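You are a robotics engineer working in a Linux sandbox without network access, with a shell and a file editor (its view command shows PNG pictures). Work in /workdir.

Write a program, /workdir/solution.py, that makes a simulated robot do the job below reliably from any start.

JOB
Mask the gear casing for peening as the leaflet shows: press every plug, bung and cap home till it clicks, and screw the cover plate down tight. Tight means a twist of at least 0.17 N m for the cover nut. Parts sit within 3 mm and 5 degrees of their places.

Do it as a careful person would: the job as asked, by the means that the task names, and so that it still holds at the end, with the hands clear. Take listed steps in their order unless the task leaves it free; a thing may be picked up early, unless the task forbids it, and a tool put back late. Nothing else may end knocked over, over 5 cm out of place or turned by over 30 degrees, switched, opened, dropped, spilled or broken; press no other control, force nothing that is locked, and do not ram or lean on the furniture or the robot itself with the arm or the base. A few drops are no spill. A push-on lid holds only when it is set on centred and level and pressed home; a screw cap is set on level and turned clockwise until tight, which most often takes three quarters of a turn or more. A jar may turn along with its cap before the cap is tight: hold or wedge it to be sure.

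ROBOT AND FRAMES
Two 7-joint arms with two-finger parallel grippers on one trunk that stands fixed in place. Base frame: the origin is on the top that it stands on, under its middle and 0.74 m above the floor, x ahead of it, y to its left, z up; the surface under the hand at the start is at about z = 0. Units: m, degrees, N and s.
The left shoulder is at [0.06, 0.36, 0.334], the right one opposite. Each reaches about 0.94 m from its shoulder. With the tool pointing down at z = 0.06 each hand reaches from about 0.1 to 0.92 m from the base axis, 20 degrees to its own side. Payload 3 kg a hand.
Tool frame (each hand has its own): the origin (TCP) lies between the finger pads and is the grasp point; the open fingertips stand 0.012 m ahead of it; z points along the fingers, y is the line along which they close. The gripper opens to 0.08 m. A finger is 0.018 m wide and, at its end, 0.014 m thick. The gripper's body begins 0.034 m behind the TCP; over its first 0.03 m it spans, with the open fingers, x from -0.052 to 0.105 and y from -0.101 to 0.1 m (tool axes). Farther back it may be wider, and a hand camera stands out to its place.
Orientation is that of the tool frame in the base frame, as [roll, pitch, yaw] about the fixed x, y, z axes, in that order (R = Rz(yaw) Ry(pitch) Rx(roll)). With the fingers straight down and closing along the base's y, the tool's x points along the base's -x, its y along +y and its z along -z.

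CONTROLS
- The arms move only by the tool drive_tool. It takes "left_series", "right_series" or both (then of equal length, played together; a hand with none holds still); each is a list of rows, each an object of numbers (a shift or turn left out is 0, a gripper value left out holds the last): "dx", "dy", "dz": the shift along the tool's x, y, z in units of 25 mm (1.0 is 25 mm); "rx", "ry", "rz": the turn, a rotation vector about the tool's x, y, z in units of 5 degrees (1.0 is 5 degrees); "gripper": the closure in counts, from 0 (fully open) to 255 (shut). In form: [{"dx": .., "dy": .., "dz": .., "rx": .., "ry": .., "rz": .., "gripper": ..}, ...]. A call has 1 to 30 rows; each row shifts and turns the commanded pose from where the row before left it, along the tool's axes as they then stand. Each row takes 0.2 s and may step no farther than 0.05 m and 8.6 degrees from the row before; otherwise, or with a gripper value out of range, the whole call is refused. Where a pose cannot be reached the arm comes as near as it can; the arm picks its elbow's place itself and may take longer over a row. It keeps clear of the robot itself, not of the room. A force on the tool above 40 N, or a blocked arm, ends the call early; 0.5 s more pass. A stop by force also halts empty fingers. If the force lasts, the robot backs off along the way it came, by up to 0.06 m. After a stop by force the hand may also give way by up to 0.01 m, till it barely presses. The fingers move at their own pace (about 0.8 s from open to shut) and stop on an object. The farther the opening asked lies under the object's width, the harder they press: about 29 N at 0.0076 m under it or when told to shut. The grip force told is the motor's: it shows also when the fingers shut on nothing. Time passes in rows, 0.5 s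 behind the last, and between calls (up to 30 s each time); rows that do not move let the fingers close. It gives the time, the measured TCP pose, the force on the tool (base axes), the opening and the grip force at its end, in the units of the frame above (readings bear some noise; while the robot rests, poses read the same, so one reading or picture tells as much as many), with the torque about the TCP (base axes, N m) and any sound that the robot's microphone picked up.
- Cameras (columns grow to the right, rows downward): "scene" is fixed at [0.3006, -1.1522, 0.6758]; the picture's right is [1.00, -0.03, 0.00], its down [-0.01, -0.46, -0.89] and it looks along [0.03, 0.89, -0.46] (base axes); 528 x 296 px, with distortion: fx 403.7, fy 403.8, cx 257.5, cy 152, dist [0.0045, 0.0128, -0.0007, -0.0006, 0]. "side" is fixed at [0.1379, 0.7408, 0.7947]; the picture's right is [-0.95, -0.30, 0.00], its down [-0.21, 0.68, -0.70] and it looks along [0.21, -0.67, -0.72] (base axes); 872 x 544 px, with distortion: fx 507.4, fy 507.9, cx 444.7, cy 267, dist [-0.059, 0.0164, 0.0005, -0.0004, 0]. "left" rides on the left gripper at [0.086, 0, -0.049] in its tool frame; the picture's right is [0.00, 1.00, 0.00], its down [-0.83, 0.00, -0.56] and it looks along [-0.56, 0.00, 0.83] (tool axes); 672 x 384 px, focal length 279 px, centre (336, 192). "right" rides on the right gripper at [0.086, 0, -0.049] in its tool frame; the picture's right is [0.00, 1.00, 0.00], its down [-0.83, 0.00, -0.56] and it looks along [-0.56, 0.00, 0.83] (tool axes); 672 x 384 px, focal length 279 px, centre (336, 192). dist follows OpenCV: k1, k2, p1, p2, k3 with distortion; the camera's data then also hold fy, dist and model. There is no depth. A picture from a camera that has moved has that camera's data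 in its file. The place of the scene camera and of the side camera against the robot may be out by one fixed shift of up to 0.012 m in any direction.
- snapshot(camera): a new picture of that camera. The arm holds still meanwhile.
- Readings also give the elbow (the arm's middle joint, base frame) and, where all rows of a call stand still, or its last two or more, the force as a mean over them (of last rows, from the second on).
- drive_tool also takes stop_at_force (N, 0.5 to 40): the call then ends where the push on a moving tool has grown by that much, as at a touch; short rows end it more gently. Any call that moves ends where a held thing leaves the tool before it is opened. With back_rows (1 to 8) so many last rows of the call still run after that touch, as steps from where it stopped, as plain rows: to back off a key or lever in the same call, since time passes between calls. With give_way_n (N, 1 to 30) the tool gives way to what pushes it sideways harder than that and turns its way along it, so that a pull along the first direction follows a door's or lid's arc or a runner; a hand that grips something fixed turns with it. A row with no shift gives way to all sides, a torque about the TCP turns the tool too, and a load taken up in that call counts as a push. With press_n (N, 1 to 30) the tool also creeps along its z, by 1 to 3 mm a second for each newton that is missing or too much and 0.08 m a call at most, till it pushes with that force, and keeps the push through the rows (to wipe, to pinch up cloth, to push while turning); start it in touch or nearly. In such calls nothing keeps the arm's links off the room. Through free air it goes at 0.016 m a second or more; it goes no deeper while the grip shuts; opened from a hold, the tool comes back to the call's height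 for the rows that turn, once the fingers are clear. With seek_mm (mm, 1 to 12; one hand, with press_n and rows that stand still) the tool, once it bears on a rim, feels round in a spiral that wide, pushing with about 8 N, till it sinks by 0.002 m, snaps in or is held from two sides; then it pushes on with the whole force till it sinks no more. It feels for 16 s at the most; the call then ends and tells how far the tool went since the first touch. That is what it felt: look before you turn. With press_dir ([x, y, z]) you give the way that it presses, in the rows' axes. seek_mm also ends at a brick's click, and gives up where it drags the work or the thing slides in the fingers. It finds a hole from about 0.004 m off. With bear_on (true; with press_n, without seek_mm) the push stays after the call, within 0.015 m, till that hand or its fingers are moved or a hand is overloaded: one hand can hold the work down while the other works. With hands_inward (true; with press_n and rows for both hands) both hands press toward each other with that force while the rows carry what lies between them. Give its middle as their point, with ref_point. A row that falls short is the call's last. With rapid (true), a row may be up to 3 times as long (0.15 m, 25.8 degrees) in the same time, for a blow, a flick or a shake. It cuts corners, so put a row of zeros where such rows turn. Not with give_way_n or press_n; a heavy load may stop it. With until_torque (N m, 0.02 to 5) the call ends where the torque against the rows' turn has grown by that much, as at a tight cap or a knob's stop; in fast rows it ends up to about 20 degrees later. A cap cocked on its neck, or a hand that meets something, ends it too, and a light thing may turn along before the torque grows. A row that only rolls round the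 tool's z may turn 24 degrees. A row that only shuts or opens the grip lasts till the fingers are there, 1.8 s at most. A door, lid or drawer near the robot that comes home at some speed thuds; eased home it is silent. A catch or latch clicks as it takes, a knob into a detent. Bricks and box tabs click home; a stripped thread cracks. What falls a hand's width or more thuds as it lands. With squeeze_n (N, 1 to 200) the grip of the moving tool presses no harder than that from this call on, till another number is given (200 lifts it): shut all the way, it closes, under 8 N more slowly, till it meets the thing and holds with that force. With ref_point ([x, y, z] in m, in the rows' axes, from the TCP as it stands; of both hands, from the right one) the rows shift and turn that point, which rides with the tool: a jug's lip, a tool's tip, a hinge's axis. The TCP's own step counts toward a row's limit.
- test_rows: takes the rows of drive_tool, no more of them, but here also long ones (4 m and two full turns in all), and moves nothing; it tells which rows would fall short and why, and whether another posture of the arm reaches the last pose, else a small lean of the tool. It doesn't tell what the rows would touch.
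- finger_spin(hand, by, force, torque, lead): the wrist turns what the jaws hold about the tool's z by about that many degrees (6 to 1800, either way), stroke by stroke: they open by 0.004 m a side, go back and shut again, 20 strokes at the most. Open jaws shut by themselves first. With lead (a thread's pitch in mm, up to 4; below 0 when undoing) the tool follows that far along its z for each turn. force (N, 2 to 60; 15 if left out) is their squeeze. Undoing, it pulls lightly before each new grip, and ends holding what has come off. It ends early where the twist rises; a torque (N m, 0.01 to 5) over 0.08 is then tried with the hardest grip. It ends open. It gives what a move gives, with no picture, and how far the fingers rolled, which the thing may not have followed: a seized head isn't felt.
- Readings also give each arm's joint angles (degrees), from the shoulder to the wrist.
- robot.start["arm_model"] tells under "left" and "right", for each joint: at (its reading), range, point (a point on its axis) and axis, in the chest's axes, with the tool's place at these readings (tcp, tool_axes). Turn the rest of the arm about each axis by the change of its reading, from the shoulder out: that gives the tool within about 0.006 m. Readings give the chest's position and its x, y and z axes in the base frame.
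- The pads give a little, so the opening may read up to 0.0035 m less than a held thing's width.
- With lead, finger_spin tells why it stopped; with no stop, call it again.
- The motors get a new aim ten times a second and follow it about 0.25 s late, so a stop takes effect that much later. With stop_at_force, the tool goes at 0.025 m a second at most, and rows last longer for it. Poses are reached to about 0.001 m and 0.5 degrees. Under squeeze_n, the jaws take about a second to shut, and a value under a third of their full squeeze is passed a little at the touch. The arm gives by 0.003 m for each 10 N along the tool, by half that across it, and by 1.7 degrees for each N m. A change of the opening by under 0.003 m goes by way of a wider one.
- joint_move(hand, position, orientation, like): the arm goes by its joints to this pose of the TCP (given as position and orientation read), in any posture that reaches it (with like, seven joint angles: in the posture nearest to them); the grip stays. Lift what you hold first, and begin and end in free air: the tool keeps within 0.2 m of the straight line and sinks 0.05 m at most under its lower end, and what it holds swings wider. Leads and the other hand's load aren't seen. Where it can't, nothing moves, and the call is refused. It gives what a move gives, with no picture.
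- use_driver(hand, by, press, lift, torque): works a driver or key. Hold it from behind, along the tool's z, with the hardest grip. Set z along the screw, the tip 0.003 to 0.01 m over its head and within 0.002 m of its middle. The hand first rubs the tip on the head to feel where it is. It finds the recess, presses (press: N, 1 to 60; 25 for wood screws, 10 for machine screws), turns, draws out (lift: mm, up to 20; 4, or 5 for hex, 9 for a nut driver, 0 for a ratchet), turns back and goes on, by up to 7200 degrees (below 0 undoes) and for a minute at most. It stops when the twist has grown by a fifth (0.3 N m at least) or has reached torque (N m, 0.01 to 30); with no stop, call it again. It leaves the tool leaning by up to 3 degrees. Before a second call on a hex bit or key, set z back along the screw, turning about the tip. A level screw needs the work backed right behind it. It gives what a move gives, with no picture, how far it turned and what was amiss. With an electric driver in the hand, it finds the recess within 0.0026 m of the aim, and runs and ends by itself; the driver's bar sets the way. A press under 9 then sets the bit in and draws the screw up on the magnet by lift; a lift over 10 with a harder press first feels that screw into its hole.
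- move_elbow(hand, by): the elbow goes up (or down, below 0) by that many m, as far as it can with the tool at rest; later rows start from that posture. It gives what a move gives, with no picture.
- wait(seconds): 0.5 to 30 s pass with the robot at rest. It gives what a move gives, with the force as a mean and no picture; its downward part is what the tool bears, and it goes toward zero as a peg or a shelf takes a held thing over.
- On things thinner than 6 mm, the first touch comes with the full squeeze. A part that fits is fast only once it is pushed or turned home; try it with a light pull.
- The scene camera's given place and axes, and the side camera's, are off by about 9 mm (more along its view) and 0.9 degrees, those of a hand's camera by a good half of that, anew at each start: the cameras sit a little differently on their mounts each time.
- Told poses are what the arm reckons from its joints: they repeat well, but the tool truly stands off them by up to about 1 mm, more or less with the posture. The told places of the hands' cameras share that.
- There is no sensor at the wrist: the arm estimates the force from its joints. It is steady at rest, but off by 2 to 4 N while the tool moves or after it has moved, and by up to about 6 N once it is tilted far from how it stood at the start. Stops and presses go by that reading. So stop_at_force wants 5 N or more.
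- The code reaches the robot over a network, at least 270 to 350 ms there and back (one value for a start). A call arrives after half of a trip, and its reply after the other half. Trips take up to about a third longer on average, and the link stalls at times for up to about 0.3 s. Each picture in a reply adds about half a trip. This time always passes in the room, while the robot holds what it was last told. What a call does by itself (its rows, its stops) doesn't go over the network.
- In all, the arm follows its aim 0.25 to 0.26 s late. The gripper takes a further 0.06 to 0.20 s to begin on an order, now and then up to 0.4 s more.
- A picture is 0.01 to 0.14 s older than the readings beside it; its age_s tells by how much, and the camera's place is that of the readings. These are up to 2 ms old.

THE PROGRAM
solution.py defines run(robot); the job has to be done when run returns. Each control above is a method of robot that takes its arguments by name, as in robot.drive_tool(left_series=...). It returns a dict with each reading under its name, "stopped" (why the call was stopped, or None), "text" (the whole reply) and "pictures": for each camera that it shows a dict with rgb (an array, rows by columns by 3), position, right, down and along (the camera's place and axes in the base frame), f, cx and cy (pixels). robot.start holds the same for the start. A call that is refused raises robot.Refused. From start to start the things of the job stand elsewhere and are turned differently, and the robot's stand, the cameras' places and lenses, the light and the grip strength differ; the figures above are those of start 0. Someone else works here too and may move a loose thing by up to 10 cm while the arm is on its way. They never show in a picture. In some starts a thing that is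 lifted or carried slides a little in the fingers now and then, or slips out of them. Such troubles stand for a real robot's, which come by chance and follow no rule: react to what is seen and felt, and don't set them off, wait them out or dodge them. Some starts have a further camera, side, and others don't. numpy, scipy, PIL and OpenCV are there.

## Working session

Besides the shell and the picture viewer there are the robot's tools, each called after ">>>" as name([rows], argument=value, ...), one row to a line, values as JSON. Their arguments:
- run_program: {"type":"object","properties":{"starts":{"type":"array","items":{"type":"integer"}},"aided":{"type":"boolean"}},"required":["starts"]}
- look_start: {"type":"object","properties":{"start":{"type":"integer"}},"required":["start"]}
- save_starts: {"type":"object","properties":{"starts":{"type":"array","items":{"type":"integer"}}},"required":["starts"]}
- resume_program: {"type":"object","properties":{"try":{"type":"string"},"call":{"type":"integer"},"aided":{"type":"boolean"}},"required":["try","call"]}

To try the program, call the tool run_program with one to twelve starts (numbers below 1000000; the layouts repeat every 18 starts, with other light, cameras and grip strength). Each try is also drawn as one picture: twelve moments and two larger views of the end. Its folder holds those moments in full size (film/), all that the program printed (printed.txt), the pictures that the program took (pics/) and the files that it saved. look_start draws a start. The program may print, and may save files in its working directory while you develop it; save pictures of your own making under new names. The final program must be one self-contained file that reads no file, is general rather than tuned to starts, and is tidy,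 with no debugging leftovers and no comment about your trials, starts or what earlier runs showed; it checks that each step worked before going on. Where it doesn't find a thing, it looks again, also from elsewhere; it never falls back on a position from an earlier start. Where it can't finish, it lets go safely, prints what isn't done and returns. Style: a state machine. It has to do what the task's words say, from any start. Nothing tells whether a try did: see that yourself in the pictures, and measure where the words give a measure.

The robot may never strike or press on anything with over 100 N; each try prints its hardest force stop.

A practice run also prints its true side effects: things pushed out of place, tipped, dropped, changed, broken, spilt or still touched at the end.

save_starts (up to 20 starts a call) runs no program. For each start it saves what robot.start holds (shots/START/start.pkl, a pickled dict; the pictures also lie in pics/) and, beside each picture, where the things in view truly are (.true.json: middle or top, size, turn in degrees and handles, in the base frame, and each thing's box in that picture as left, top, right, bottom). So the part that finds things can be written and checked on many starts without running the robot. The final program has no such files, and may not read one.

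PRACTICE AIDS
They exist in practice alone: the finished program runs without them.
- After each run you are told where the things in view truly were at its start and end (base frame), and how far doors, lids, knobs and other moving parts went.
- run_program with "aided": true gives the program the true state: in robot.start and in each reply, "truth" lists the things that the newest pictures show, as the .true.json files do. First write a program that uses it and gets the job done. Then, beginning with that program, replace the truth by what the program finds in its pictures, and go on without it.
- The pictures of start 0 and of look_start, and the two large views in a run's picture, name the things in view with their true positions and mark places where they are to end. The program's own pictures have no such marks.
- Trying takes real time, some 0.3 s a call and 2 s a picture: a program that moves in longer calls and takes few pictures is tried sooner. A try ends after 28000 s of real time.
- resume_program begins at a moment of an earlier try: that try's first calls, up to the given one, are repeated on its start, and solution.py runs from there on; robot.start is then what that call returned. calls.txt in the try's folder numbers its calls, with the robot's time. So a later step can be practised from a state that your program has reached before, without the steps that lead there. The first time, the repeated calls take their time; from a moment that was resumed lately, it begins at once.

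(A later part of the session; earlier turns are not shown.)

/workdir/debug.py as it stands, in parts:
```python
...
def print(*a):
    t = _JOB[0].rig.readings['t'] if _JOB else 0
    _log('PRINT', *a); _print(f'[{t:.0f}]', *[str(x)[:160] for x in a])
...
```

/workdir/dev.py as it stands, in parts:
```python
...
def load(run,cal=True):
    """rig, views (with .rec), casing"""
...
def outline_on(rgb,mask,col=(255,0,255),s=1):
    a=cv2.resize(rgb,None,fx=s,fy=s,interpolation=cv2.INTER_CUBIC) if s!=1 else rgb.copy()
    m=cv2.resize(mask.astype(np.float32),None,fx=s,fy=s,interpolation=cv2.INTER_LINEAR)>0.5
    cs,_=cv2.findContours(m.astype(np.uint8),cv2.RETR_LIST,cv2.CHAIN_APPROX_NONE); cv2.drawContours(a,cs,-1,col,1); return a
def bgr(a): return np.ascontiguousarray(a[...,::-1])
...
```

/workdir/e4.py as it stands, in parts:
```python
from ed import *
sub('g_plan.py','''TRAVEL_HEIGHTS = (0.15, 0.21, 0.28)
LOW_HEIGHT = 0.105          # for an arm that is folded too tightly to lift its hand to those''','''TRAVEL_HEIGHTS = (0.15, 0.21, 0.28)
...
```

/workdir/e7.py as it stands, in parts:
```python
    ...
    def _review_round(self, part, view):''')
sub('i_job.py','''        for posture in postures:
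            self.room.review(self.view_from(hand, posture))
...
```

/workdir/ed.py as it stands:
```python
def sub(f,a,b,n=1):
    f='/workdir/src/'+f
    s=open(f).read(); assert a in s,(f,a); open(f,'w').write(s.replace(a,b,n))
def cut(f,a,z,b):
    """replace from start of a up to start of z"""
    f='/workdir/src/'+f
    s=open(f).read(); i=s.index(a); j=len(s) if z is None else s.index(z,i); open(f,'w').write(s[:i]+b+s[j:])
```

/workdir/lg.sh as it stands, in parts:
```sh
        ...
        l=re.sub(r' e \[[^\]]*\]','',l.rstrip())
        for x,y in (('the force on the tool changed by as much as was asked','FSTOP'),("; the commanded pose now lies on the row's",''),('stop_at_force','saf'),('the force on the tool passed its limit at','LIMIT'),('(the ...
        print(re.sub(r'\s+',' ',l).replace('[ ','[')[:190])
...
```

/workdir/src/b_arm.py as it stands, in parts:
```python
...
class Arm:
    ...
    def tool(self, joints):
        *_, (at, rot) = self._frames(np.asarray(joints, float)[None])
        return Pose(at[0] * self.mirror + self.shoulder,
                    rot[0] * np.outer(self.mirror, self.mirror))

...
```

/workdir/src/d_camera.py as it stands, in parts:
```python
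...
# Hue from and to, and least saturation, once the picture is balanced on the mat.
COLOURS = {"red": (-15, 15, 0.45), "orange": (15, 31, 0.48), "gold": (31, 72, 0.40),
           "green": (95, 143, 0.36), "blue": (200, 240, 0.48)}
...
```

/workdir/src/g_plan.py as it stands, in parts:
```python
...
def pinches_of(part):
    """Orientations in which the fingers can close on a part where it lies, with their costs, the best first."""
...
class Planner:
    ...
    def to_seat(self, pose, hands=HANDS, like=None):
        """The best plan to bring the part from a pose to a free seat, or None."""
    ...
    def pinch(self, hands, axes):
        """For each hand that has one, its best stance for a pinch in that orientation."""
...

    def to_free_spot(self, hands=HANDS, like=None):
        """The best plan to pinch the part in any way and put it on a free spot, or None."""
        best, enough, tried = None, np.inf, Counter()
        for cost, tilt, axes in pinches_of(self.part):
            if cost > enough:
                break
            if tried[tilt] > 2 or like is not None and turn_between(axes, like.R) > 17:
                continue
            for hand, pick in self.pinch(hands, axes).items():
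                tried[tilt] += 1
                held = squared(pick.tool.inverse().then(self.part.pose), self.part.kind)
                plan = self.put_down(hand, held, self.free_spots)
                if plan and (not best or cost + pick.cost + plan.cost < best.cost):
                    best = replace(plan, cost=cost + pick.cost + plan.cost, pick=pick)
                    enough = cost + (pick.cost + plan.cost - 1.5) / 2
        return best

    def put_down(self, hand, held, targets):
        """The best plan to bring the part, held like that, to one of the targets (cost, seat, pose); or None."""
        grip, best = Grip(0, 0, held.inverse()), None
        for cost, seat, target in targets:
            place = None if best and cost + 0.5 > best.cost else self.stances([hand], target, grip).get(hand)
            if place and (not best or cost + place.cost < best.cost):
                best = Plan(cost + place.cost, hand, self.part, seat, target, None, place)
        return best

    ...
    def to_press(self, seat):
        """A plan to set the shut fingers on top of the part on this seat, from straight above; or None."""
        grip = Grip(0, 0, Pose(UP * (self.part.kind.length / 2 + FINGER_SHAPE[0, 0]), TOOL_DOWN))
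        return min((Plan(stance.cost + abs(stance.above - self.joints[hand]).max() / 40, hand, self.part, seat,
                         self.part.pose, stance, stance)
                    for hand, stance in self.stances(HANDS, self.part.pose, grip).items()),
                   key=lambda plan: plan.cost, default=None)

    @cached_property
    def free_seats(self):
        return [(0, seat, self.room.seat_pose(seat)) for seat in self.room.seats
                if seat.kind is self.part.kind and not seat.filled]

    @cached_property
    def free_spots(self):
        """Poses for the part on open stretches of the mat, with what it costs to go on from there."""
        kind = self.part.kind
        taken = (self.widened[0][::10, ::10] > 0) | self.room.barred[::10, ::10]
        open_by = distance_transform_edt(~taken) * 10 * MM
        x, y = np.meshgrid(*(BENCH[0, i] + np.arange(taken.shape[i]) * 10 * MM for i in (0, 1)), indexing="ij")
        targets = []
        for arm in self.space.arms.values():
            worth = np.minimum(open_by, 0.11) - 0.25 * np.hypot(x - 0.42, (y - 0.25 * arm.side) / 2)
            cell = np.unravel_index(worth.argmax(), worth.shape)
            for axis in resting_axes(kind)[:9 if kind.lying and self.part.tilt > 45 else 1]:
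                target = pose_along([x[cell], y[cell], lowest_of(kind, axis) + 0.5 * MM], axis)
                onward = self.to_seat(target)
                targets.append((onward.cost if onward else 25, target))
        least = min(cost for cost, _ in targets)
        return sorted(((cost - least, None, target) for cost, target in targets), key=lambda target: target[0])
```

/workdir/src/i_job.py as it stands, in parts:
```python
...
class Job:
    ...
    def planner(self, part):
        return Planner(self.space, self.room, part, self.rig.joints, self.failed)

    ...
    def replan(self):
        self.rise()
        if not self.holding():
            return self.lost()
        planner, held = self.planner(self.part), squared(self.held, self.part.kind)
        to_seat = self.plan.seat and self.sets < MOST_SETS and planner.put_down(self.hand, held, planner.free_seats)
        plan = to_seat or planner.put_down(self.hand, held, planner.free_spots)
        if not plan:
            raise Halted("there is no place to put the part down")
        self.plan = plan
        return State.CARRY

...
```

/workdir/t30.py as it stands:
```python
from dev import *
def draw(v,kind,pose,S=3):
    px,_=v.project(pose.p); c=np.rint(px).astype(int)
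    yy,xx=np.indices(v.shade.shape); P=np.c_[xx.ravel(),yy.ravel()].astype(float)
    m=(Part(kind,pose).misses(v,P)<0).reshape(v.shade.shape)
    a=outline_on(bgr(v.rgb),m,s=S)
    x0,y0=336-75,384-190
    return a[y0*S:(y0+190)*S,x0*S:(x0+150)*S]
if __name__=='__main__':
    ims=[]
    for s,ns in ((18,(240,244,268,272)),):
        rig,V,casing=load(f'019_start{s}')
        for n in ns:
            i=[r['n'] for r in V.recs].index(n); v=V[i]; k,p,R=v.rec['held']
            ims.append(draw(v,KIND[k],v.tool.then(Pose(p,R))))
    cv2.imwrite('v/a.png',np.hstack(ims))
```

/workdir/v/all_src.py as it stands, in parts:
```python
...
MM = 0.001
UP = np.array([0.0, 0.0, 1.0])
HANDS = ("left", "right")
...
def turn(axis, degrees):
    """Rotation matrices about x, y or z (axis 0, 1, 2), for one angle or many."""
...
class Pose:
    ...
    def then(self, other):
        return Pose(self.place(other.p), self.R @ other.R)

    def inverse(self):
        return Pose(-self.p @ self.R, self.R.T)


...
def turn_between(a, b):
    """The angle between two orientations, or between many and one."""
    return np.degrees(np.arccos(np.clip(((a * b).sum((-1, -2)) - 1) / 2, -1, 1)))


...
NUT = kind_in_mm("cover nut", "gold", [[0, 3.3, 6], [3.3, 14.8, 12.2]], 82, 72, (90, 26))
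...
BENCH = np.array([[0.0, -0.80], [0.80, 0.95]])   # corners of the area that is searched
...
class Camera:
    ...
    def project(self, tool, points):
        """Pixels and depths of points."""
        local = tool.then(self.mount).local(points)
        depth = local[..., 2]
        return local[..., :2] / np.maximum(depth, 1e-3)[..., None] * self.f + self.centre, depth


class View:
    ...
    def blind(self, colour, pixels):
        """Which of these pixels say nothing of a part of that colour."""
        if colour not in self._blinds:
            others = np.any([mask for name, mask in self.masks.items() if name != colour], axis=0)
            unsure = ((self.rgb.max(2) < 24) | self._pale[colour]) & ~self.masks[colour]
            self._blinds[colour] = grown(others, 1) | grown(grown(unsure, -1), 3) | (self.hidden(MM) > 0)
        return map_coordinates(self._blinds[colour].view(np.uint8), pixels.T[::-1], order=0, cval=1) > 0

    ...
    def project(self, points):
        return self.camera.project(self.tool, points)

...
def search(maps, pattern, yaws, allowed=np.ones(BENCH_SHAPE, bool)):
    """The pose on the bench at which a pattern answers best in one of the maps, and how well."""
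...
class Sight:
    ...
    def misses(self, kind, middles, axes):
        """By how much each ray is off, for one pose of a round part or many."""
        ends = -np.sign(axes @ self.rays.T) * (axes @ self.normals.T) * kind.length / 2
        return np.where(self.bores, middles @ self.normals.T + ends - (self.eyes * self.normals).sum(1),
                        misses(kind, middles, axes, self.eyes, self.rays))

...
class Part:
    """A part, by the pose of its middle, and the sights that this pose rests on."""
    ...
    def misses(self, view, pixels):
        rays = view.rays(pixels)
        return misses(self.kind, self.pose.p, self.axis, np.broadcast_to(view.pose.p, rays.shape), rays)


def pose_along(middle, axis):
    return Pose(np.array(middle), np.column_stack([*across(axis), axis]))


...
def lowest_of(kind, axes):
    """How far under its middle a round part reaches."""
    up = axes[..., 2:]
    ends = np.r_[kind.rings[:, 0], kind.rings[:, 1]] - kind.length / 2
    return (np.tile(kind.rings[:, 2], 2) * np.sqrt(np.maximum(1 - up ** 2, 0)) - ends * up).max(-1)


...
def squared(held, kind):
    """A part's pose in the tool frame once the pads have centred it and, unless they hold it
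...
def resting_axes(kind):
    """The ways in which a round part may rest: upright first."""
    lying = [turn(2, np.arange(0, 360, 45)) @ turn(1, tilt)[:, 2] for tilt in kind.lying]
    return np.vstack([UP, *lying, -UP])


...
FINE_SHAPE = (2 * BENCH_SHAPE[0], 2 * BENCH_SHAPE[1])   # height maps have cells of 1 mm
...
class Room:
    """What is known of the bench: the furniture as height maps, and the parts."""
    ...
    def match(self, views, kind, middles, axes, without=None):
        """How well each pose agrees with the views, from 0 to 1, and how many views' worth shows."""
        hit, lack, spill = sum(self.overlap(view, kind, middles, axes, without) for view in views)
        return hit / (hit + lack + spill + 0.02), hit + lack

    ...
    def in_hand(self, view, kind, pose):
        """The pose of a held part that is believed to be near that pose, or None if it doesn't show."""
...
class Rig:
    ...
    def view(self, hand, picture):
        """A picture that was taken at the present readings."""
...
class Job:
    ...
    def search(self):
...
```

```bash
cd /workdir && python3 - <<'P'
from ed import *
cut('g_plan.py','''    def to_free_spot(''','''    def put_down(''','''    def to_free_spot(self, hands=HANDS, like=None):
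        """The best plan to pinch the part in any way and put it on a free spot, or None."""
        return self.pinch_to(self.resting_poses, hands, like) or self.pinch_to(self.tumbling_poses, hands, like)

    def pinch_to(self, targets, hands, like):
        best, enough, tried = None, np.inf, Counter()
        for cost, tilt, axes in pinches_of(self.part):
            if cost > enough:
                break
            if tried[tilt] > 2 or like is not None and turn_between(axes, like.R) > 17:
                continue
            for hand, pick in self.pinch(hands, axes).items():
                tried[tilt] += 1
                plan = self.put_down(hand, squared(pick.tool.inverse().then(self.part.pose), self.part.kind), targets)
                if plan and (not best or cost + pick.cost + plan.cost < best.cost):
                    best = replace(plan, cost=cost + pick.cost + plan.cost, pick=pick)
                    enough = cost + (pick.cost + plan.cost - 1.5) / 2
        return best

''')
cut('g_plan.py','''    @cached_property
    def free_spots(''',None,'''    @cached_property
    def free_spots(self):
        """An open stretch of the mat before each arm."""
        taken = (self.widened[0][::10, ::10] > 0) | self.room.barred[::10, ::10]
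        open_by = np.minimum(distance_transform_edt(~taken) * 10 * MM, 0.11).ravel()
        spots = BENCH[0] + np.indices(taken.shape).reshape(2, -1).T * 10 * MM
        return [spots[np.argmax(open_by - 0.25 * np.hypot(spots[:, 0] - 0.42, (spots[:, 1] - 0.25 * arm.side) / 2))]
                for arm in self.space.arms.values()]

    def over(self, spot, axis, height):
        return pose_along([*spot, lowest_of(self.part.kind, axis) + height], axis)

    @cached_property
    def resting_poses(self):
        """Targets in which the part rests on a free spot, by what it costs to go on from there."""
        kind, targets = self.part.kind, []
        for spot, axis in product(self.free_spots, resting_axes(kind)[:9 if kind.lying and self.part.tilt > 45 else 1]):
            target = self.over(spot, axis, 0.5 * MM)
            onward = self.to_seat(target)
            targets.append((onward.cost if onward else 25, target))
        least = min(cost for cost, _ in targets)
        return sorted(((cost - least, None, target) for cost, target in targets), key=lambda target: target[0])

    @cached_property
    def tumbling_poses(self):
        """Targets just over a free spot from which the part settles by itself; upside down comes last."""
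        return [(height / 2 + 12 * (tilts[0] > 110), None, self.over(spot, turn(2, yaw) @ turn(1, tilt)[:, 2], height * MM))
                for tilts, height in product(((100, 70, 40, 10), (135, 165)), (3, 8, 14))
                for tilt, spot, yaw in product(tilts, self.free_spots, range(0, 360, 45))]
''')
sub('i_job.py','''        plan = to_seat or planner.put_down(self.hand, held, planner.free_spots)
''','''        plan = (to_seat or planner.put_down(self.hand, held, planner.resting_poses)
                or planner.put_down(self.hand, held, planner.tumbling_poses))
''')
P
time OMP_NUM_THREADS=1 timeout 570 python3 t40.py 2 0 180
```

```text
ok   15 cover nut t180 [ 407. -182.   11.]: [r c6.3 t100] [r c7.6 SEAT] 38s
ok   9 cover nut t180 [136.  63.   7.]: [r c6.0 t100] [r c6.4 t90] [r c5.6 SEAT] 41s
ok   5 small bung t180 [ 424. -219.   21.]: [r c4.1 t100] [l c4.0 t57] [r c3.1 SEAT] 69s
ok   1 small bung t180 [ 588. -262.   16.]: [r c5.6 t100] [r c4.6 t57] [r c3.1 SEAT] 48s
ok   3 large bung t180 [ 331. -362.   16.]: [r c4.1 t100] [l c4.1 t57] [l c3.4 SEAT] 82s
ok   11 large bung t180 [ 526. -184.   16.]: [l c3.4 t100] [l c5.9 t57] [l c3.5 SEAT] 58s
ok   9 wide plug t180 [324. 604.  16.]: [l c8.2 t101] [l c7.9 SEAT] 17s
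ok   17 wide plug t180 [395. 207.  29.]: [l c8.4 t101] [l c7.4 SEAT] 10s
ok   11 stud cap t180 [529.  70.  11.]: [r c16.3 t165] [r c4.9 t100] [r c9.7 SEAT] 91s
ok   10 stud cap t180 [159.  -5.  11.]: [l c9.4 t100] [l c6.1 t90] [l c6.9 SEAT] 71s
ok   4 small plug t180 [446. 196.  16.]: [r c15.7 t165] [l c5.5 t100] [l c6.2 t96] [l c7.3 SEAT] 132s
ok   12 small plug t180 [425.   8.  16.]: [r c13.7 t100] [r c8.3 SEAT] 66s
real	6m26.079s
user	11m58.551s
sys	0m0.911s
```

```bash
cd /workdir && for s in 30 34 37 38 41; do echo "== $s"; grep -n -B7 -A9 "doesn't lie as planned" runs/024_start$s/log.txt | grep -v "snapshot\|joint\|drive" | sed -E 's/ e \[[^]]*\]//; s/ +/ /g' | cut -c1-150; done
```

```text
== 30
509- plan right stud cap [ 135.6 -264.1 10.2] t1 -> [219.5 -17.4 67. ] cost 11.0 4.8 1.5 th56 o7.5 z24.1 w8 cpu 1.4
510-APPROACH stud cap
516:PRINT The stud cap doesn't lie as planned.
518- TRUE [ 136. -264. 11.] tilt 0 tool est [ 135.5 -264.1 10.1]
519-CHOOSE 
520- plan right stud cap [ 512.3 -332.7 11. ] t1 -> [219.4 92.4 67. ] cost 3.0 1.3 1.0 th0 o0.0 z13.6 w18 cpu 1.4
521-APPROACH stud cap
525- plan right stud cap [ 512.2 -332.8 10.8] t1 -> [219.4 92.4 67. ] cost 2.9 1.2 0.9 th0 o0.0 z15.1 w18 cpu 1.0
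== 34
575- plan right stud cap [ 509.8 -104.2 7.1] t88 -> [269.6 192.8 67. ] cost 9.1 1.5 3.6 th70 o9.0 z13.6 w10 cpu 0.8
576-APPROACH stud cap
582:PRINT The stud cap doesn't lie as planned.
584- TRUE [ 511. -106. 7.] tilt 88 tool est [ 510.2 -104.5 7.2]
585-CHOOSE 
586- plan right stud cap [506.2 3.6 10.7] t0 -> [410.2 193. 67. ] cost 3.3 1.5 1.0 th0 o0.0 z13.6 w10 cpu 0.8
587-APPROACH stud cap
== 37
100- cover nut [ 366.9 -399.6 11.9] t2 n7 
101-CHOOSE 
102- plan left cover nut [503.1 -46.5 7.2] t2 -> [374.6 -74. 79.4] cost 3.5 1.2 0.3 th0 o4.5 z16.9 w10 cpu 1.0
103-APPROACH cover nut
107:PRINT The cover nut doesn't lie as planned.
109- TRUE [ 497. -107. 8.] tilt 0 tool est [503.1 -46.5 7.2]
110-CHOOSE 
111-EXAMINE cover nut
116- casing [340.1 18.5 0. ] -0.02
== 38
399- TRUE [374. 176. 79.] tilt 0 tool est 
400-CHOOSE 
401- plan right small bung [ 459.6 -143.9 19.8] t0 -> [339.9 255.9 68.5] cost 2.3 1.1 0.2 th0 o0.0 z28.7 w18 cpu 1.1
402-APPROACH small bung
406:PRINT The small bung doesn't lie as planned.
408- TRUE [404. -92. 21.] tilt 0 tool est [ 459.6 -143.9 19.8]
409-CHOOSE 
410-EXAMINE small bung
415- casing [339.9 268.9 0. ] -0.06
== 41
298- TRUE [ 394. -302. 8.] tilt 0 tool est 
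299-CHOOSE 
300- plan right cover nut [ 394.4 -301.9 7.5] t1 -> [305.3 76.8 79.4] cost 3.2 0.9 0.2 th28 o0.0 z16.9 w14 cpu 3.2
301-APPROACH cover nut
305:PRINT The cover nut doesn't lie as planned.
307- TRUE [ 394. -302. 8.] tilt 0 tool est [ 394.4 -301.9 7.5]
308-CHOOSE 
309-SEARCH 
```

```bash
cd /workdir && sed -n 301,306p runs/024_start41/log.txt | cut -c1-100; cat > t38.py <<'P'
from t30 import *
rig,V,casing=load('024_start41')
i=[j for j,r in enumerate(V.recs) if r['state']=='approach' and r['part']=='cover nut'][1]
v=V[i]; print(v.rec['n']); col='gold'
v.blind(col,np.zeros((1,2)))
pose=pose_along([.3944,-.3019,.0075],UP)
px=np.rint(v.project(pose.p)[0]).astype(int)
yy,xx=np.indices(v.shade.shape); P=np.c_[xx.ravel(),yy.ravel()].astype(float)
m=(Part(NUT,pose).misses(v,P)<0).reshape(v.shade.shape)
b=outline_on(bgr(v.rgb),v.masks[col],s=3); b=outline_on(b,cv2.resize(v._blinds[col].view(np.uint8),None,fx=3,fy=3),(0,255,255)); b=outline_on(b,cv2.resize(m.view(np.uint8),None,fx=3,fy=3),(255,255,0))
cv2.imwrite('v/a.png',b[max(px[1]-70,0)*3:(px[1]+70)*3,(px[0]-100)*3:(px[0]+100)*3])
P
python3 t38.py
```

```text
APPROACH cover nut
  199 t466.3 joint r [ 394.1 -302.1  150. ] q [   7   -5   -5  154   25   53 -152] d7 F [-0.7  1.   
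  200 t468.0 drive4 r [ 394.  -301.7   66.9] q [   1   10    3  153   32   40 -160]  F [-2.3  0.4  3
  201 snapshot right
PRINT The cover nut doesn't lie as planned.
  202 t470.7 drive4 r [ 393.7 -301.5  150.1] q [   0   -5    2  154   25   53 -153]  F [-2.4  2.1  2
201
```

View /workdir/v/a.png

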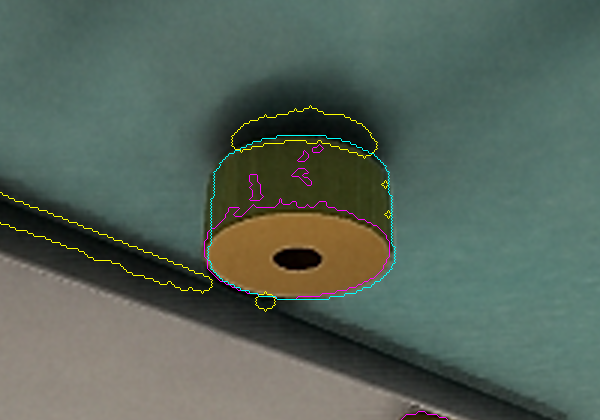

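```bash
cd /workdir && cat >> t38.py <<'P'
rgb=cv2.GaussianBlur(v.rgb.astype(np.float32),(0,0),0.6)*v.camera.balance.astype(np.float32)
hsv=cv2.cvtColor(rgb/255,cv2.COLOR_RGB2HSV)
print(hsv[px[1]-20:px[1]+4:4,px[0]-24:px[0]+25:12].reshape(6,-1))
P
python3 t38.py; cat t5.py
```

```text
201
[[ 88.61   0.31   0.15  74.44   0.6    0.2   72.46   0.63   0.2   73.78   0.61   0.2  166.66   0.39   0.1 ]
 [ 69.95   0.56   0.23  74.8    0.61   0.21  73.44   0.6    0.22  74.26   0.59   0.21  89.36   0.4    0.22]
 [ 71.65   0.57   0.24  73.73   0.6    0.22  71.32   0.59   0.22  73.29   0.6    0.22  79.19   0.53   0.23]
 [ 72.11   0.55   0.25  75.87   0.61   0.22  72.18   0.61   0.22  75.2    0.55   0.23  78.57   0.51   0.25]
 [ 71.82   0.55   0.25  72.73   0.59   0.22  72.73   0.61   0.22  74.51   0.59   0.22  77.4    0.53   0.23]
 [ 71.71   0.58   0.24  59.81   0.68   0.22  52.37   0.74   0.25  66.43   0.61   0.22  78.66   0.52   0.25]]
from dev import *
def one(s):
    cv2.setNumThreads(1)
    t=time.time();rig,room,vs,ok=surveyed(s)
    out=compare(room,s)+["NUT %s t%.0f"%(np.round(p.pose.p*1000),p.tilt) for p in room.loose if p.kind is NUT and p.tilt>3]
    for p in room.loose:
        if p.kind is PLATE: p.sights=[0,0]
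    pickle.dump(dict(casing=(room.casing.p,room.casing.R),ground=room.ground.astype(np.float16),barred=room.barred,parts=[(p.kind.name,p.pose.p,p.pose.R,len(p.sights),p.proof) for p in room.loose]),open(f'v/room{s}.pkl','wb'))
    cv2.imwrite(f'v/h{s}.png',hpic(room)[::3,300:1650:3])
    return f'{s} {"" if ok else "NOSTAND"} n{len(room.loose)} {time.time()-t:.0f}s '+' | '.join(out)
if __name__=='__main__':
    from multiprocessing import Pool
    for o in Pool(2).imap(one,[int(a) for a in sys.argv[1:]] or range(18)): print(o,flush=True)
```

```bash
cd /workdir && sed -i 's/"gold": (31, 72, 0.40)/"gold": (31, 84, 0.40)/' src/d_camera.py && time OMP_NUM_THREADS=1 timeout 570 python3 t5.py | cut -c1-330
```

```text
0  n17 14s extra cover nut [ 455. -244.   11.] t1 n7
1  n17 15s extra cover nut [ 367. -399.   11.] t2 n5
2  n17 15s extra cover nut [564. -43.   7.] t1 n7
3  n17 15s extra cover nut [401. -99.  12.] t5 n7 | NUT [401. -99.  12.] t5
4  n17 14s extra cover nut [423.  45.   7.] t1 n5
5  n17 15s extra cover nut [503.  66.   7.] t1 n7
6  n17 13s extra cover nut [ 138. -245.    7.] t0 n5
7  n17 12s extra cover nut [ 622. -213.    8.] t1 n4
8  n17 14s extra cover nut [ 544. -207.    8.] t1 n6 | NUT [ 225. -315.   10.] t24
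9  n17 12s extra cover nut [406. -21.   8.] t3 n7
10  n17 12s extra small plug [327. 483.  16.] t1 n4
11  n17 11s extra cover nut [ 465. -490.    7.] t2 n5
12  n17 11s extra cover nut [ 232. -372.   11.] t0 n2
13  n17 11s extra cover nut [ 282. -274.    9.] t25 n4 | NUT [ 282. -274.    9.] t25
14  n17 13s extra cover nut [507. -17.   7.] t1 n7
15  n17 11s extra cover nut [ 455. -204.   11.] t1 n7
16  n17 11s extra cover nut [ 381. -366.    7.] t2 n4
17  n17 11s extra cover nut [ 449. -382.   11.] t1 n6 | NUT [ 306. -215.    8.] t4
real	1m56.072s
user	3m46.363s
sys	0m0.935s
```

```bash
cd /workdir && for s in 30 35 37; do echo "== $s"; grep -n "passed its limit" runs/024_start$s/log.txt | sed -E 's/ e \[[^]]*\]//; s/ +/ /g' | cut -c1-230; done; grep -n "plan.*stud cap" runs/024_start38/log.txt | cut -c1-140
```

```text
== 30
195: 133 t335.2 drive12 l [325.3 -73.7 87.6] q [ 58 19 1 135 -1 26 72] F [-2. 1.2 1. ] g24.2/26 {'until_torque': 0.3} STOP 3 (left): the force on the tool passed its limit at 40 N (the readings are from after the stop)
== 35
373: 236 t587.8 drive11 l [340.3 36.6 97.4] q [ 2 12 43 150 -22 22 -10] F [-0.4 -0.4 -0.8] g0.0/23 {'stop_at_force': 22} STOP 8 (left): the force on the tool passed its limit at 40 N (the readings are from after the stop)
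== 37
203: 137 t332.0 drive12 l [305.5 -74. 87.3] q [ 22 23 35 136 -29 28 -87] F [ 0.8 -0.8 -1.6] g23.8/20 {'until_torque': 0.16} STOP 10 (left): the force on the tool passed its limit at 40 N (the readings are from after the stop)
219: 149 t366.7 drive12 l [305.5 -73.3 87.3] q [ 11 27 46 135 -39 31 -135] F [ 0.3 1.4 -1.5] g24.1/20 {'until_torque': 0.3} STOP 12 (left): the force on the tool passed its limit at 40 N (the readings are from after the stop)
260: 178 t444.4 drive12 l [305.9 -73.7 87.2] q [ 18 24 38 136 -32 29 -106] F [ 1.1 1.8 -1.2] g24.5/20 {'until_torque': 0.3} STOP 11 (left): the force on the tool passed its limit at 40 N (the readings are from after the stop)
268: 184 t460.2 drive12 l [306.2 -73.6 87.5] q [ 35 20 23 137 -17 26 -27] F [ 1. -0.3 -1.1] g24.5/20 {'until_torque': 0.3} STOP 7 (left): the force on the tool passed its limit at 40 N (the readings are from after the stop)
272: 187 t467.6 drive12 l [305.3 -73.5 87.6] q [ 16 25 41 136 -34 30 -117] F [-0.7 0.5 -1.3] g23.8/20 {'until_torque': 0.3} STOP 12 (left): the force on the tool passed its limit at 40 N (the readings are from after the stop)
366: 243 t611.8 drive12 l [374.5 -73.8 87.5] q [ 19 27 33 129 -28 31 -79] F [ 0.3 1.4 -2.1] g24.1/20 {'until_torque': 0.16} STOP 10 (left): the force on the tool passed its limit at 40 N (the readings are from after the stop)
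419: 281 t716.2 drive12 l [373.9 -74. 87.2] q [ 13 29 38 128 -34 33 -105] F [ 0.6 0.4 -0.7] g23.8/20 {'until_torque': 0.16} STOP 11 (left): the force on the tool passed its limit at 40 N (the readings are from after the stop)
427: 287 t732.7 drive12 l [374.1 -74. 87.3] q [ 15 28 37 128 -32 32 -91] F [ 2.3 -0.7 -4.4] g24.5/20 {'until_torque': 0.16} STOP 11 (left): the force on the tool passed its limit at 40 N (the readings are from after the stop)
439: 296 t758.4 drive12 l [373.7 -73.3 87. ] q [ 3 34 49 127 -45 37 -151] F [ 0.5 -0.6 -1.4] g24.1/20 {'until_torque': 0.3} STOP 12 (left): the force on the tool passed its limit at 40 N (the readings are from after the stop)
619:  plan left stud cap [ 209.8 -211.4   11. ] t0 -> [410.2 232.4  67. ] cost 3.2 0.7 1.0 th14 o0.0 z16.6 w18 cpu 8.0
628:  plan left stud cap [ 209.8 -211.8   11.1] t1 -> [410.2 232.4  67. ] cost 2.7 0.3 1.1 th7 o0.0 z15.1 w18 cpu 1.4
659:  plan left stud cap [482.1 182.4  11. ] t1 -> [410.3 342.2  67. ] cost 4.3 1.2 1.2 th14 o1.5 z18.1 w10 cpu 2.6
664:  plan left stud cap [482.1 182.2  10.8] t1 -> [410.3 342.2  67. ] cost 4.3 1.2 1.2 th14 o0.0 z21.1 w10 cpu 1.3
695:  plan right stud cap [379.7 -13.   14.6] t1 -> [269.6 232.6  67. ] cost 3.6 0.8 1.4 th7 o0.0 z15.1 w18 cpu 6.6
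701:  plan right stud cap [379.7 -13.   14.6] t0 -> [269.6 232.6  67. ] cost 3.0 1.1 1.0 th0 o0.0 z15.1 w18 cpu 0.6
732:  plan right stud cap [191.7 -27.1  11. ] t0 -> [269.7 342.4  67. ] cost 3.5 0.8 1.2 th14 o0.0 z16.6 w18 cpu 5.2
737:  plan right stud cap [191.7 -27.1  11.1] t1 -> [269.7 342.4  67. ] cost 3.4 0.4 1.5 th14 o0.0 z16.6 w18 cpu 0.9
```

```bash
cd /workdir && sed -n 150,300p runs/024_start37/log.txt | grep "^[A-Z]\|stroke\|TRUE\|shows\|drive12" | sed -E 's/ e \[[^]]*\]//; s/ +/ /g; s/the force on the tool passed its limit at/LIMIT/; s/the torque grew by the amount asked/TQ/; s/\(the readings.*//' | awk '/drive12/{printf "%s ", $0; next} {print}' | sed -E 's/drive12 [lr]//; s/\{.until_torque.: [0-9.]+\}//' | cut -c1-170; tail -3 runs/024_start37/calls.txt | cut -c1-200
```

```text
 101 t223.9  [306.2 -74.2 93.9] q [ 8 27 49 135 -40 32 -162] F [ 3.2 -2.3 1. ] g23.8/20   stroke (270, 0.3)
 104 t233.3  [306.2 -74.2 93.1] q [ 7 28 49 135 -41 33 -161] F [ 3.3 -2.6 0. ] g23.8/20   stroke (270, 0.3)
 107 t242.4  [306.1 -73.9 92.7] q [ 7 28 50 135 -42 33 -161] F [0. 0.8 1.6] g23.8/20   stroke (270, 0.3)
 110 t250.9  [306.2 -74.1 91.1] q [ 8 28 49 135 -41 32 -161] F [ 3.9 -3.9 -2.6] g23.8/20   stroke (270, 0.3)
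 113 t260.1  [306.1 -74.3 90.3] q [ 7 28 49 135 -42 33 -160] F [ 2.6 -3.2 -1. ] g23.8/20   stroke (270, 0.3)
 116 t268.9  [305.9 -73.7 90. ] q [ 7 29 50 135 -43 33 -160] F [1.1 2.7 0.7] g23.8/20   stroke (270, 0.3)
 119 t277.4  [306.3 -73.9 89.2] q [ 6 29 50 135 -43 33 -160] F [ 1.5 -2.2 -0.8] g23.8/20   stroke (270, 0.3)
 122 t286.6  [306.3 -73.8 88.8] q [ 6 29 50 135 -44 33 -159] F [1.3 0.8 2.4] g23.8/20   stroke (270, 0.3)
 125 t295.8  [305.6 -72.8 87.2] q [ 5 30 50 135 -45 33 -159] F [-0.3 2.5 -0.9] g24.1/20   stroke (270, 0.16)
 128 t304.5  [305.8 -73.3 87.3] q [ 6 30 50 135 -44 33 -159] F [ 2.2 -0.1 0.4] g23.8/20   stroke (270, 0.16)
 131 t313.2  [305.9 -73. 87.3] q [ 7 29 49 135 -43 33 -160] F [0.9 4. 2. ] g23.8/20   stroke (270, 0.16)
 134 t323.3  [305.6 -72.8 87.2] q [ 6 29 50 135 -44 33 -159] F [3.6 1.4 2.6] g24.1/20   stroke (270, 0.16)
 137 t332.0  [305.5 -74. 87.3] q [ 22 23 35 136 -29 28 -87] F [ 0.8 -0.8 -1.6] g23.8/20  STOP 10 (left): LIMIT 40 N   138 t335.6 drive12 l [306. -73.7 87.9] q [ 58 18 2 1
 140 t340.1  [305.9 -73. 87.4] q [ 6 29 50 135 -44 33 -160] F [-0.3 1.2 -2.8] g24.1/20   stroke (270, 0.3)
 143 t348.9  [305.8 -72.5 87.2] q [ 6 30 50 135 -44 33 -160] F [2.4 4.3 1.9] g24.1/20   stroke (270, 0.3)
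 146 t358.0  [305.9 -73. 87.2] q [ 6 29 50 135 -44 33 -159] F [ 0.4 0.7 -0.7] g24.1/20   stroke (270, 0.3)
 149 t366.7  [305.5 -73.3 87.3] q [ 11 27 46 135 -39 31 -135] F [ 0.3 1.4 -1.5] g24.1/20  STOP 12 (left): LIMIT 40 N   stroke (243, 0.3)
 152 t375.1  [305.9 -73.6 87.3] q [ 6 29 50 135 -44 33 -159] F [ 0.6 1.3 -0.6] g24.5/20   stroke (270, 0.3)
 shows_at ('cover nut', np.True_)
 TRUE [306. -74. 79.] tilt 0 tool est 
CHOOSE 
TIGHTEN cover nut
 160 t391.2  [305.8 -73.1 87.7] q [ 6 29 50 135 -44 33 -159] F [0. 4.2 0.7] g24.5/20   stroke (270, 0.16)
 163 t400.0  [306.2 -74. 87.2] q [ 6 30 50 135 -44 33 -159] F [0.2 1.8 0.9] g24.5/19   stroke (270, 0.16)
 166 t408.8  [305.9 -73.6 87.1] q [ 7 29 49 135 -43 33 -160] F [2.9 0.9 1.8] g24.5/20   stroke (270, 0.16)
 169 t418.1  [305.9 -73.1 87.1] q [ 7 29 49 135 -43 33 -160] F [ 1.3 1.7 -0.7] g24.5/20   stroke (270, 0.16)
 172 t427.3  [306.2 -73.9 87.3] q [ 6 30 50 135 -43 33 -160] F [0.6 0.9 2.2] g24.5/20   stroke (270, 0.16)
 175 t436.0  [305.8 -73.1 87.2] q [ 7 29 49 135 -42 33 -160] F [0.9 2.1 2.4] g24.5/20   stroke (270, 0.16)
 178 t444.4  [305.9 -73.7 87.2] q [ 18 24 38 136 -32 29 -106] F [ 1.1 1.8 -1.2] g24.5/20  STOP 11 (left): LIMIT 40 N   stroke (209, 0.3)
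 181 t452.6  [306.1 -73.6 87.7] q [ 7 29 50 135 -43 33 -160] F [-0.2 1. 1. ] g24.5/19   stroke (270, 0.3)
 184 t460.2  [306.2 -73.6 87.5] q [ 35 20 23 137 -17 26 -27] F [ 1. -0.3 -1.1] g24.5/20  STOP 7 (left): LIMIT 40 N   stroke (120, 0.3)
 187 t467.6  [305.3 -73.5 87.6] q [ 16 25 41 136 -34 30 -117] F [-0.7 0.5 -1.3] g23.8/20  STOP 12 (left): LIMIT 40 N   stroke (222, 0.3)
 190 t475.7  [305.9 -73.3 87.5] q [ 6 29 50 135 -44 33 -159] F [-0.2 0.5 -2.5] g24.5/20   stroke (270, 0.3)
 shows_at ('cover nut', np.True_)
 TRUE [306. -74. 79.] tilt 0 tool est 
CHOOSE 
APPROACH cover nut
 TRUE [306. -74. 79.] tilt 0 tool est [ 367.1 -399.6 11.3]
GRIP cover nut
 TRUE [306. -74. 79.] tilt 0 tool [328.5 -60.7 -54.2] est 
CARRY cover nut
599 1480.2 s snapshot
600 1481.7 s joint_move
601 1487.7 s joint_move
```

```bash
cd /workdir && sed -n 732,775p runs/024_start38/log.txt | grep -v "snapshot" | sed -E 's/ e \[[^]]*\]//; s/ +/ /g; s/the force on the tool changed by as much as was asked/FSTOP/; s/; the commanded.*//' | cut -c1-200; grep -A3 "^PRESS" runs/024_start*/log.txt | grep "stop_at_force" | wc -l; python3 - <<'P'
import re,glob,collections
D=collections.defaultdict(list)
for f in sorted(glob.glob('/workdir/runs/024_start*/log.txt')):
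    L=open(f).read().split('\n'); cur=None
    for i,l in enumerate(L):
        if re.match('[A-Z]+ ',l) and not l.startswith('PRINT'): cur=l
        if cur and cur.startswith('PRESS') and 'stop_at_force' in l:
            z=float(re.search(r'\[\s*([-\d.]+)\s+([-\d.]+)\s+([-\d.]+)',l).group(3)); F=re.search(r'F \[\s*([-\d.]+)\s+([-\d.]+)\s+([-\d.]+)',l).group(3)
            D[cur[6:]].append((z,float(F),'STOP' in l,'snap' in l,f[-10:-8]))
for k,v in D.items(): print(k,' '.join('%.1f/%.0f%s%s'%(z,F,'s'*s,'SNAP'*c) for z,F,s,c,_ in sorted(v)))
P
```

```text
 plan right stud cap [191.7 -27.1 11. ] t0 -> [269.7 342.4 67. ] cost 3.5 0.8 1.2 th14 o0.0 z16.6 w18 cpu 5.2
APPROACH stud cap
 424 t1025.7 joint r [191.9 -27.1 150.3] q [ 68 -6 0 154 3 45 -174] d4 F [0.7 1.8 0.4] g0.0/16 
 425 t1027.3 drive4 r [191.8 -26.9 66.9] q [ 67 9 1 154 3 30 -175] F [0.8 1.1 0.2] g33.0/0 
 plan right stud cap [191.7 -27.1 11.1] t1 -> [269.7 342.4 67. ] cost 3.4 0.4 1.5 th14 o0.0 z16.6 w18 cpu 0.9
 TRUE [192. -28. 11.] tilt 0 tool est [191.7 -27.1 11.1]
GRIP stud cap
 427 t1032.5 drive15 r [192.3 -26.9 16.9] q [ 69 19 -1 151 5 24 -176] F [1.9 0.7 0.6] g33.0/0 {'stop_at_force': 10}
 428 t1033.9 drive1 r [192.3 -26.9 17. ] q [ 69 19 -1 151 5 24 -176] F [2.5 1.1 0.2] g14.5/21 
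 429 t1035.9 drive6 r [192.3 -27. 150. ] q [ 67 -5 0 154 2 46 -174] F [ 1.9 0.9 -1.1] g14.5/21 
 held [ 1. -0. 5.7] lean -14.1 -0.0 
 TRUE [192. -28. 144.] tilt 1 tool [0.5 0.2 6.1] est 
CARRY stud cap
 430 t1040.2 joint r [269.5 342.4 150.6] q [ 64 39 10 93 2 36 -36] d1 F [1.4 2.4 3.3] g14.5/21 
 431 t1041.6 drive3 r [269.9 342.4 106.2] q [ 64 44 10 92 2 33 -36] F [2.3 0.3 0. ] g14.5/20 
 in_hand True
 held [ 0.5 -0. 6.2] lean -14.9 0.1 shift [-0.3 0.7 0. ]
 TRUE [270. 343. 100.] tilt 1 tool [ 1. -0.2 6.2] est 
SET stud cap
 433 t1046.9 drive20 r [270.2 342.6 74. ] q [ 63 47 10 92 2 28 -37] F [ 1.4 -0.6 10. ] g14.5/21 {'stop_at_force': 18}
 TRUE [270. 343. 68.] tilt 1 tool [1.2 0.1 5.9] est 
RELEASE stud cap
 434 t1049.4 drive5 r [270.2 341.8 150.1] q [ 62 39 12 94 2 35 -36] F [2.4 0.9 1.5] g23.3/0 
 shows_at ('stud cap', np.True_)
 TRUE [270. 343. 69.] tilt 0 tool est 
CHOOSE 
PRESS stud cap
 436 t1052.0 joint r [269.9 342.3 150.4] q [ 55 47 25 79 -21 59 -36] d0 F [ 2.7 1.9 -0.4] g23.3/0 
 437 t1053.3 drive3 r [269.6 342.7 105.2] q [ 56 51 23 79 -22 55 -35] F [2.3 0.2 0.7] g0.0/15 
 438 t1056.3 drive11 r [270.3 343.1 91.8] q [ 56 53 23 78 -23 53 -35] F [ 0.9 -2.6 13.6] g0.0/15 {'stop_at_force': 22} heard: snap
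 439 t1058.0 drive4 r [269.5 342.3 150.1] q [ 55 47 24 79 -21 58 -36] F [ 1.8 2.4 -0.3] g0.0/15 
 TRUE [270. 343. 69.] tilt 0 tool est 
CHOOSE 
EXAMINE small plug
 440 t1060.8 joint r [499.4 71. 179.8] q [ 0 38 48 102 -14 62 -15] d1 F [1.1 2.7 0.5] g0.0/15 
 441 t1065.7 joint r [ 369.4 -817.4 317.9] q [-140 7 85 120 -6 58 -22] d3 F [1.5 0.4 0. ] g0.0/14 
 442 t1070.2 joint l [348.8 674.9 150. ] q [ -97 -1 50 151 2 29 -169] d24 F [ 0.1 0.5 -0.5] g0.0/17 
 445 t1075.0 joint l [314.1 665.4 150.2] q [-56 -5 6 157 1 28 -81] d0 F [ 1.3 0.1 -0.8] g0.0/16 
 casing [339.9 268.9 0. ] -0.06
138
small bung 97.0/16 97.2/16 97.2/17 97.5/12 97.5/15 97.6/13 97.6/14 97.6/15 97.7/14 97.8/15 98.0/14 98.1/5s
large bung 96.9/16 97.1/12 97.2/17 97.3/14 97.4/-1s 97.6/10 97.6/13 97.7/12 97.7/15 97.8/10 97.8/14 98.0/15
wide plug 96.6/12 96.9/14 97.1/12 97.1/17 97.2/11 97.3/-2s 97.3/-0s 97.3/11 97.3/16 97.3/18 97.4/0s 97.4/2s 97.4/12 97.5/0s 97.5/9 97.5/11 97.5/14 97.5/14 97.7/3s 97.7/10 97.7/11 97.8/15 97.9/14SNAP
stud cap 89.8/17 90.0/15 90.1/13 90.1/15 90.1/17 90.1/18 90.2/2s 90.2/13 90.2/17 90.2/19 90.3/13 90.3/15 90.3/16 90.3/17 90.4/12 90.4/13 90.4/14 90.4/16 90.4/17SNAP 90.5/0s 90.5/13 90.5/14 90.5/14 90.5/16 90.5/17 90.5/18 90.6/13 90.6/13 90.6/14 90.6/16 90.6/18 90.6/20 90.7/0s 90.7/1s 90.7/12 90.7/12 90.7/13 90.7/15 90.7/18 90.8/2s 90.8/3s 90.9/2s 90.9/19 91.8/14SNAP
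small plug 96.6/14 96.7/11 96.8/10 96.8/13 96.9/12 96.9/14 96.9/15 97.0/2s 97.0/10 97.0/12 97.0/14 97.0/17 97.0/17 97.0/18 97.0/18 97.0/19 97.0/19 97.1/-0s 97.1/13 97.1/17 97.1/18 97.2/4s 97.2/13 97.2/14 97.2/16 97.2/17 97.2/18 97.3/-1s 97.3/-1s 97.3/11 97.3/12 97.3/14 97.3/14 97.3/18 97.4/13 97.4/13 97.4/15 97.4/16 97.4/17 97.4/17 97.4/18 97.5/2s 97.5/11 97.5/14 97.5/14 97.5/14 97.6/2s 97.6/12 97.6/13 97.6/13 97.6/15 97.6/16 97.6/16 97.6/17 97.6/18 97.6/20 97.7/1s 97.7/10 97.7/11 97.7/12 97.7/13 97.8/10 97.8/14 97.8/16 97.9/0sSNAP
```

```bash
cd /workdir && grep -n "plan.*nut\|held\|TRUE\|PRINT" runs/024_start31/log.txt | sed -n 1,42p | sed -E 's/ +/ /g' | cut -c1-140; grep -n -B6 -A2 "didn't get down" runs/024_start31/log.txt | sed -E 's/ e \[[^]]*\]//; s/ +/ /g'| cut -c1-200
```

```text
63: TRUE [161. 126. 5.] tilt 0 tool est [160.9 126.5 3.6]
66:PRINT The fingers didn't get down to the cover plate.
68: TRUE [106. 91. 5.] tilt 0 tool est 
124: TRUE [106. 91. 5.] tilt 0 tool est [106.1 91. 4.1]
129: held [-0.2 -0. 10.3] lean -0.0 -0.0 
130: TRUE [106. 92. 141.] tilt 0 tool [0.7 0.2 9.2] est 
137: held [-0.9 0.2 11. ] lean 0.1 0.0 shift [-0.2 -0.3 0. ]
138: TRUE [340. 77. 102.] tilt 1 tool [-0.5 -0.2 10. ] est 
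142: 105 t268.9 drive10 r [339.6 76.6 76.6] q [ 57 22 0 134 -2 24 -121] F [-1.4 -1.1 0.2] g45.5/24 e [ -1.2 0. -17.6] {'press_n': 6, 'seek_m
143: TRUE [340. 77. 67.] tilt 0 tool [ 0.3 -0.4 9.6] est 
148: TRUE [340. 77. 67.] tilt 0 tool est 
168: plan left cover nut [ 281.5 -274.6 9.8] t26 -> [374.6 76.5 79.4] cost 3.2 0.6 0.5 th28 o0.0 z16.9 w14 cpu 2.2
173: plan left cover nut [ 281.3 -274.6 9.7] t26 -> [374.6 76.5 79.4] cost 3.2 0.6 0.5 th28 o0.0 z16.9 w14 cpu 1.0
174: TRUE [ 393. -328. 8.] tilt 0 tool est [ 281.3 -274.6 9.7]
179: held [4.5 0. 8.6] lean -28.1 0.0 
180: TRUE [ 393. -328. 8.] tilt 0 tool [-42.9 117. 141. ] est 
186:PRINT The cover nut has shifted in the fingers.
187: held [-0.3 0. 9.6] lean 2.5 -0.0 shift [-0.2 -0.3 0. ]
188: TRUE [ 393. -328. 8.] tilt 0 tool [ 66.4 405.1 83.4] est 
196:PRINT The cover nut has shifted in the fingers.
197: held [4.6 0. 9.1] lean -28.7 0.3 shift [-0.2 -0.3 0. ]
198: TRUE [ 393. -328. 8.] tilt 0 tool [-408.5 18. 88.7] est 
206:PRINT The cover nut has shifted in the fingers.
207: held [-0.2 0.1 14.1] lean 1.1 0.3 shift [-0.2 -0.3 0. ]
208: TRUE [ 393. -328. 8.] tilt 0 tool [216.9 368.2 2.5] est 
216:PRINT The cover nut has shifted in the fingers.
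217: held [-0.3 0.1 13.3] lean -25.5 0.3 shift [-0.2 -0.3 0. ]
218: TRUE [ 393. -328. 8.] tilt 0 tool [217.7 339.7 114.2] est 
227:PRINT The cover nut has shifted in the fingers.
228: held [-3.7 0.2 14. ] lean -7.5 0.4 shift 
229: TRUE [ 393. -328. 8.] tilt 0 tool [-430.8 816.5 275.2] est 
237:PRINT The cover nut has shifted in the fingers.
238: held [-3.6 0.2 15.6] lean -22.8 0.5 shift 
239: TRUE [ 393. -328. 8.] tilt 0 tool [-494.1 817.2 129.8] est 
247: held [-3.5 0.2 14.8] lean -21.9 0.2 shift 
248: TRUE [ 393. -328. 8.] tilt 0 tool [-626.1 656.9 334. ] est 
268: plan left cover nut [427.6 638.2 7.9] t2 -> [374.6 76.5 79.4] cost 3.2 1.1 0.8 th0 o0.0 z13.9 w18 cpu 0.9
273: plan left cover nut [427.7 638.2 7.8] t2 -> [374.6 76.5 79.4] cost 3.2 1.2 0.8 th0 o0.0 z13.9 w18 cpu 0.8
274: TRUE [ 393. -328. 8.] tilt 0 tool est [427.7 638.2 7.8]
279: held [0.3 0. 6.4] lean -0.0 -0.0 
280: TRUE [ 393. -328. 8.] tilt 0 tool [-961.2 -38. 170.3] est 
286: held [-0.1 -0.1 6.8] lean -2.3 -0.0 shift [-0.2 -0.5 0. ]
60- 51 t142.2 drive4 r [160. 122.2 67.7] q [ 82 24 -2 128 -9 42 -2] F [0.4 0.7 0.1] g56.0/0 
61- 52 snapshot right
62- plan right cover plate [160.9 126.5 3.6] t1 -> [ 470. -420. 5.5] cost 11.9 9.5 1.8 th4 o0.7 z17.5 w10 cpu 1.7
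63- TRUE [161. 126. 5.] tilt 0 tool est [160.9 126.5 3.6]
64-GRIP cover plate
65- 53 t148.0 drive17 r [160.2 126.9 25.4] q [ 81 28 -3 136 -12 16 0] F [-1.8 0.3 1.9] g56.1/0 {'stop_at_force': 10} STOP 14 (right): the force on the tool changed by as much as was asked; the command
66:PRINT The fingers didn't get down to the cover plate.
67- 54 t150.2 drive7 r [159.6 121.5 150.3] q [ 79 8 0 140 -9 32 -3] F [-0.5 0.9 -2.8] g56.0/0 
68- TRUE [106. 91. 5.] tilt 0 tool est 
```

```bash
cd /workdir && cat > t38.py <<'P'
from t30 import *
rig,V,casing=load('024_start31')
room=Room(); room.casing=casing; room.ground=np.zeros(FINE_SHAPE,np.float32); room.floor=room.ground
I=[j for j,r in enumerate(V.recs) if r['state']=='carry' and r['part']=='cover nut'][:5]
ims=[];b=Pose(*V.recs[I[0]]['before'])
for i in I:
    v=V[i]; v.robot=[]; f=room.in_hand(v,NUT,v.tool.then(b)); h=v.tool.inverse().then(f); print(h.p*1000,np.degrees(np.arctan2(h.R[0,2],-h.R[2,2])))
    ims.append(np.vstack([draw(v,NUT,v.tool.then(b),2),draw(v,NUT,f,2)]))
cv2.imwrite('v/a.png',np.hstack(ims))
P
python3 t38.py
```

```text
[9.27 0.   1.6 ] -78.0714440896715
[4.53 0.   9.09] -28.071444089736765
[9.27 0.   1.6 ] -78.07144408967152
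[4.53 0.   9.59] -28.071444089736765
[ 4.76 -0.    9.04] -28.071444089736772
```

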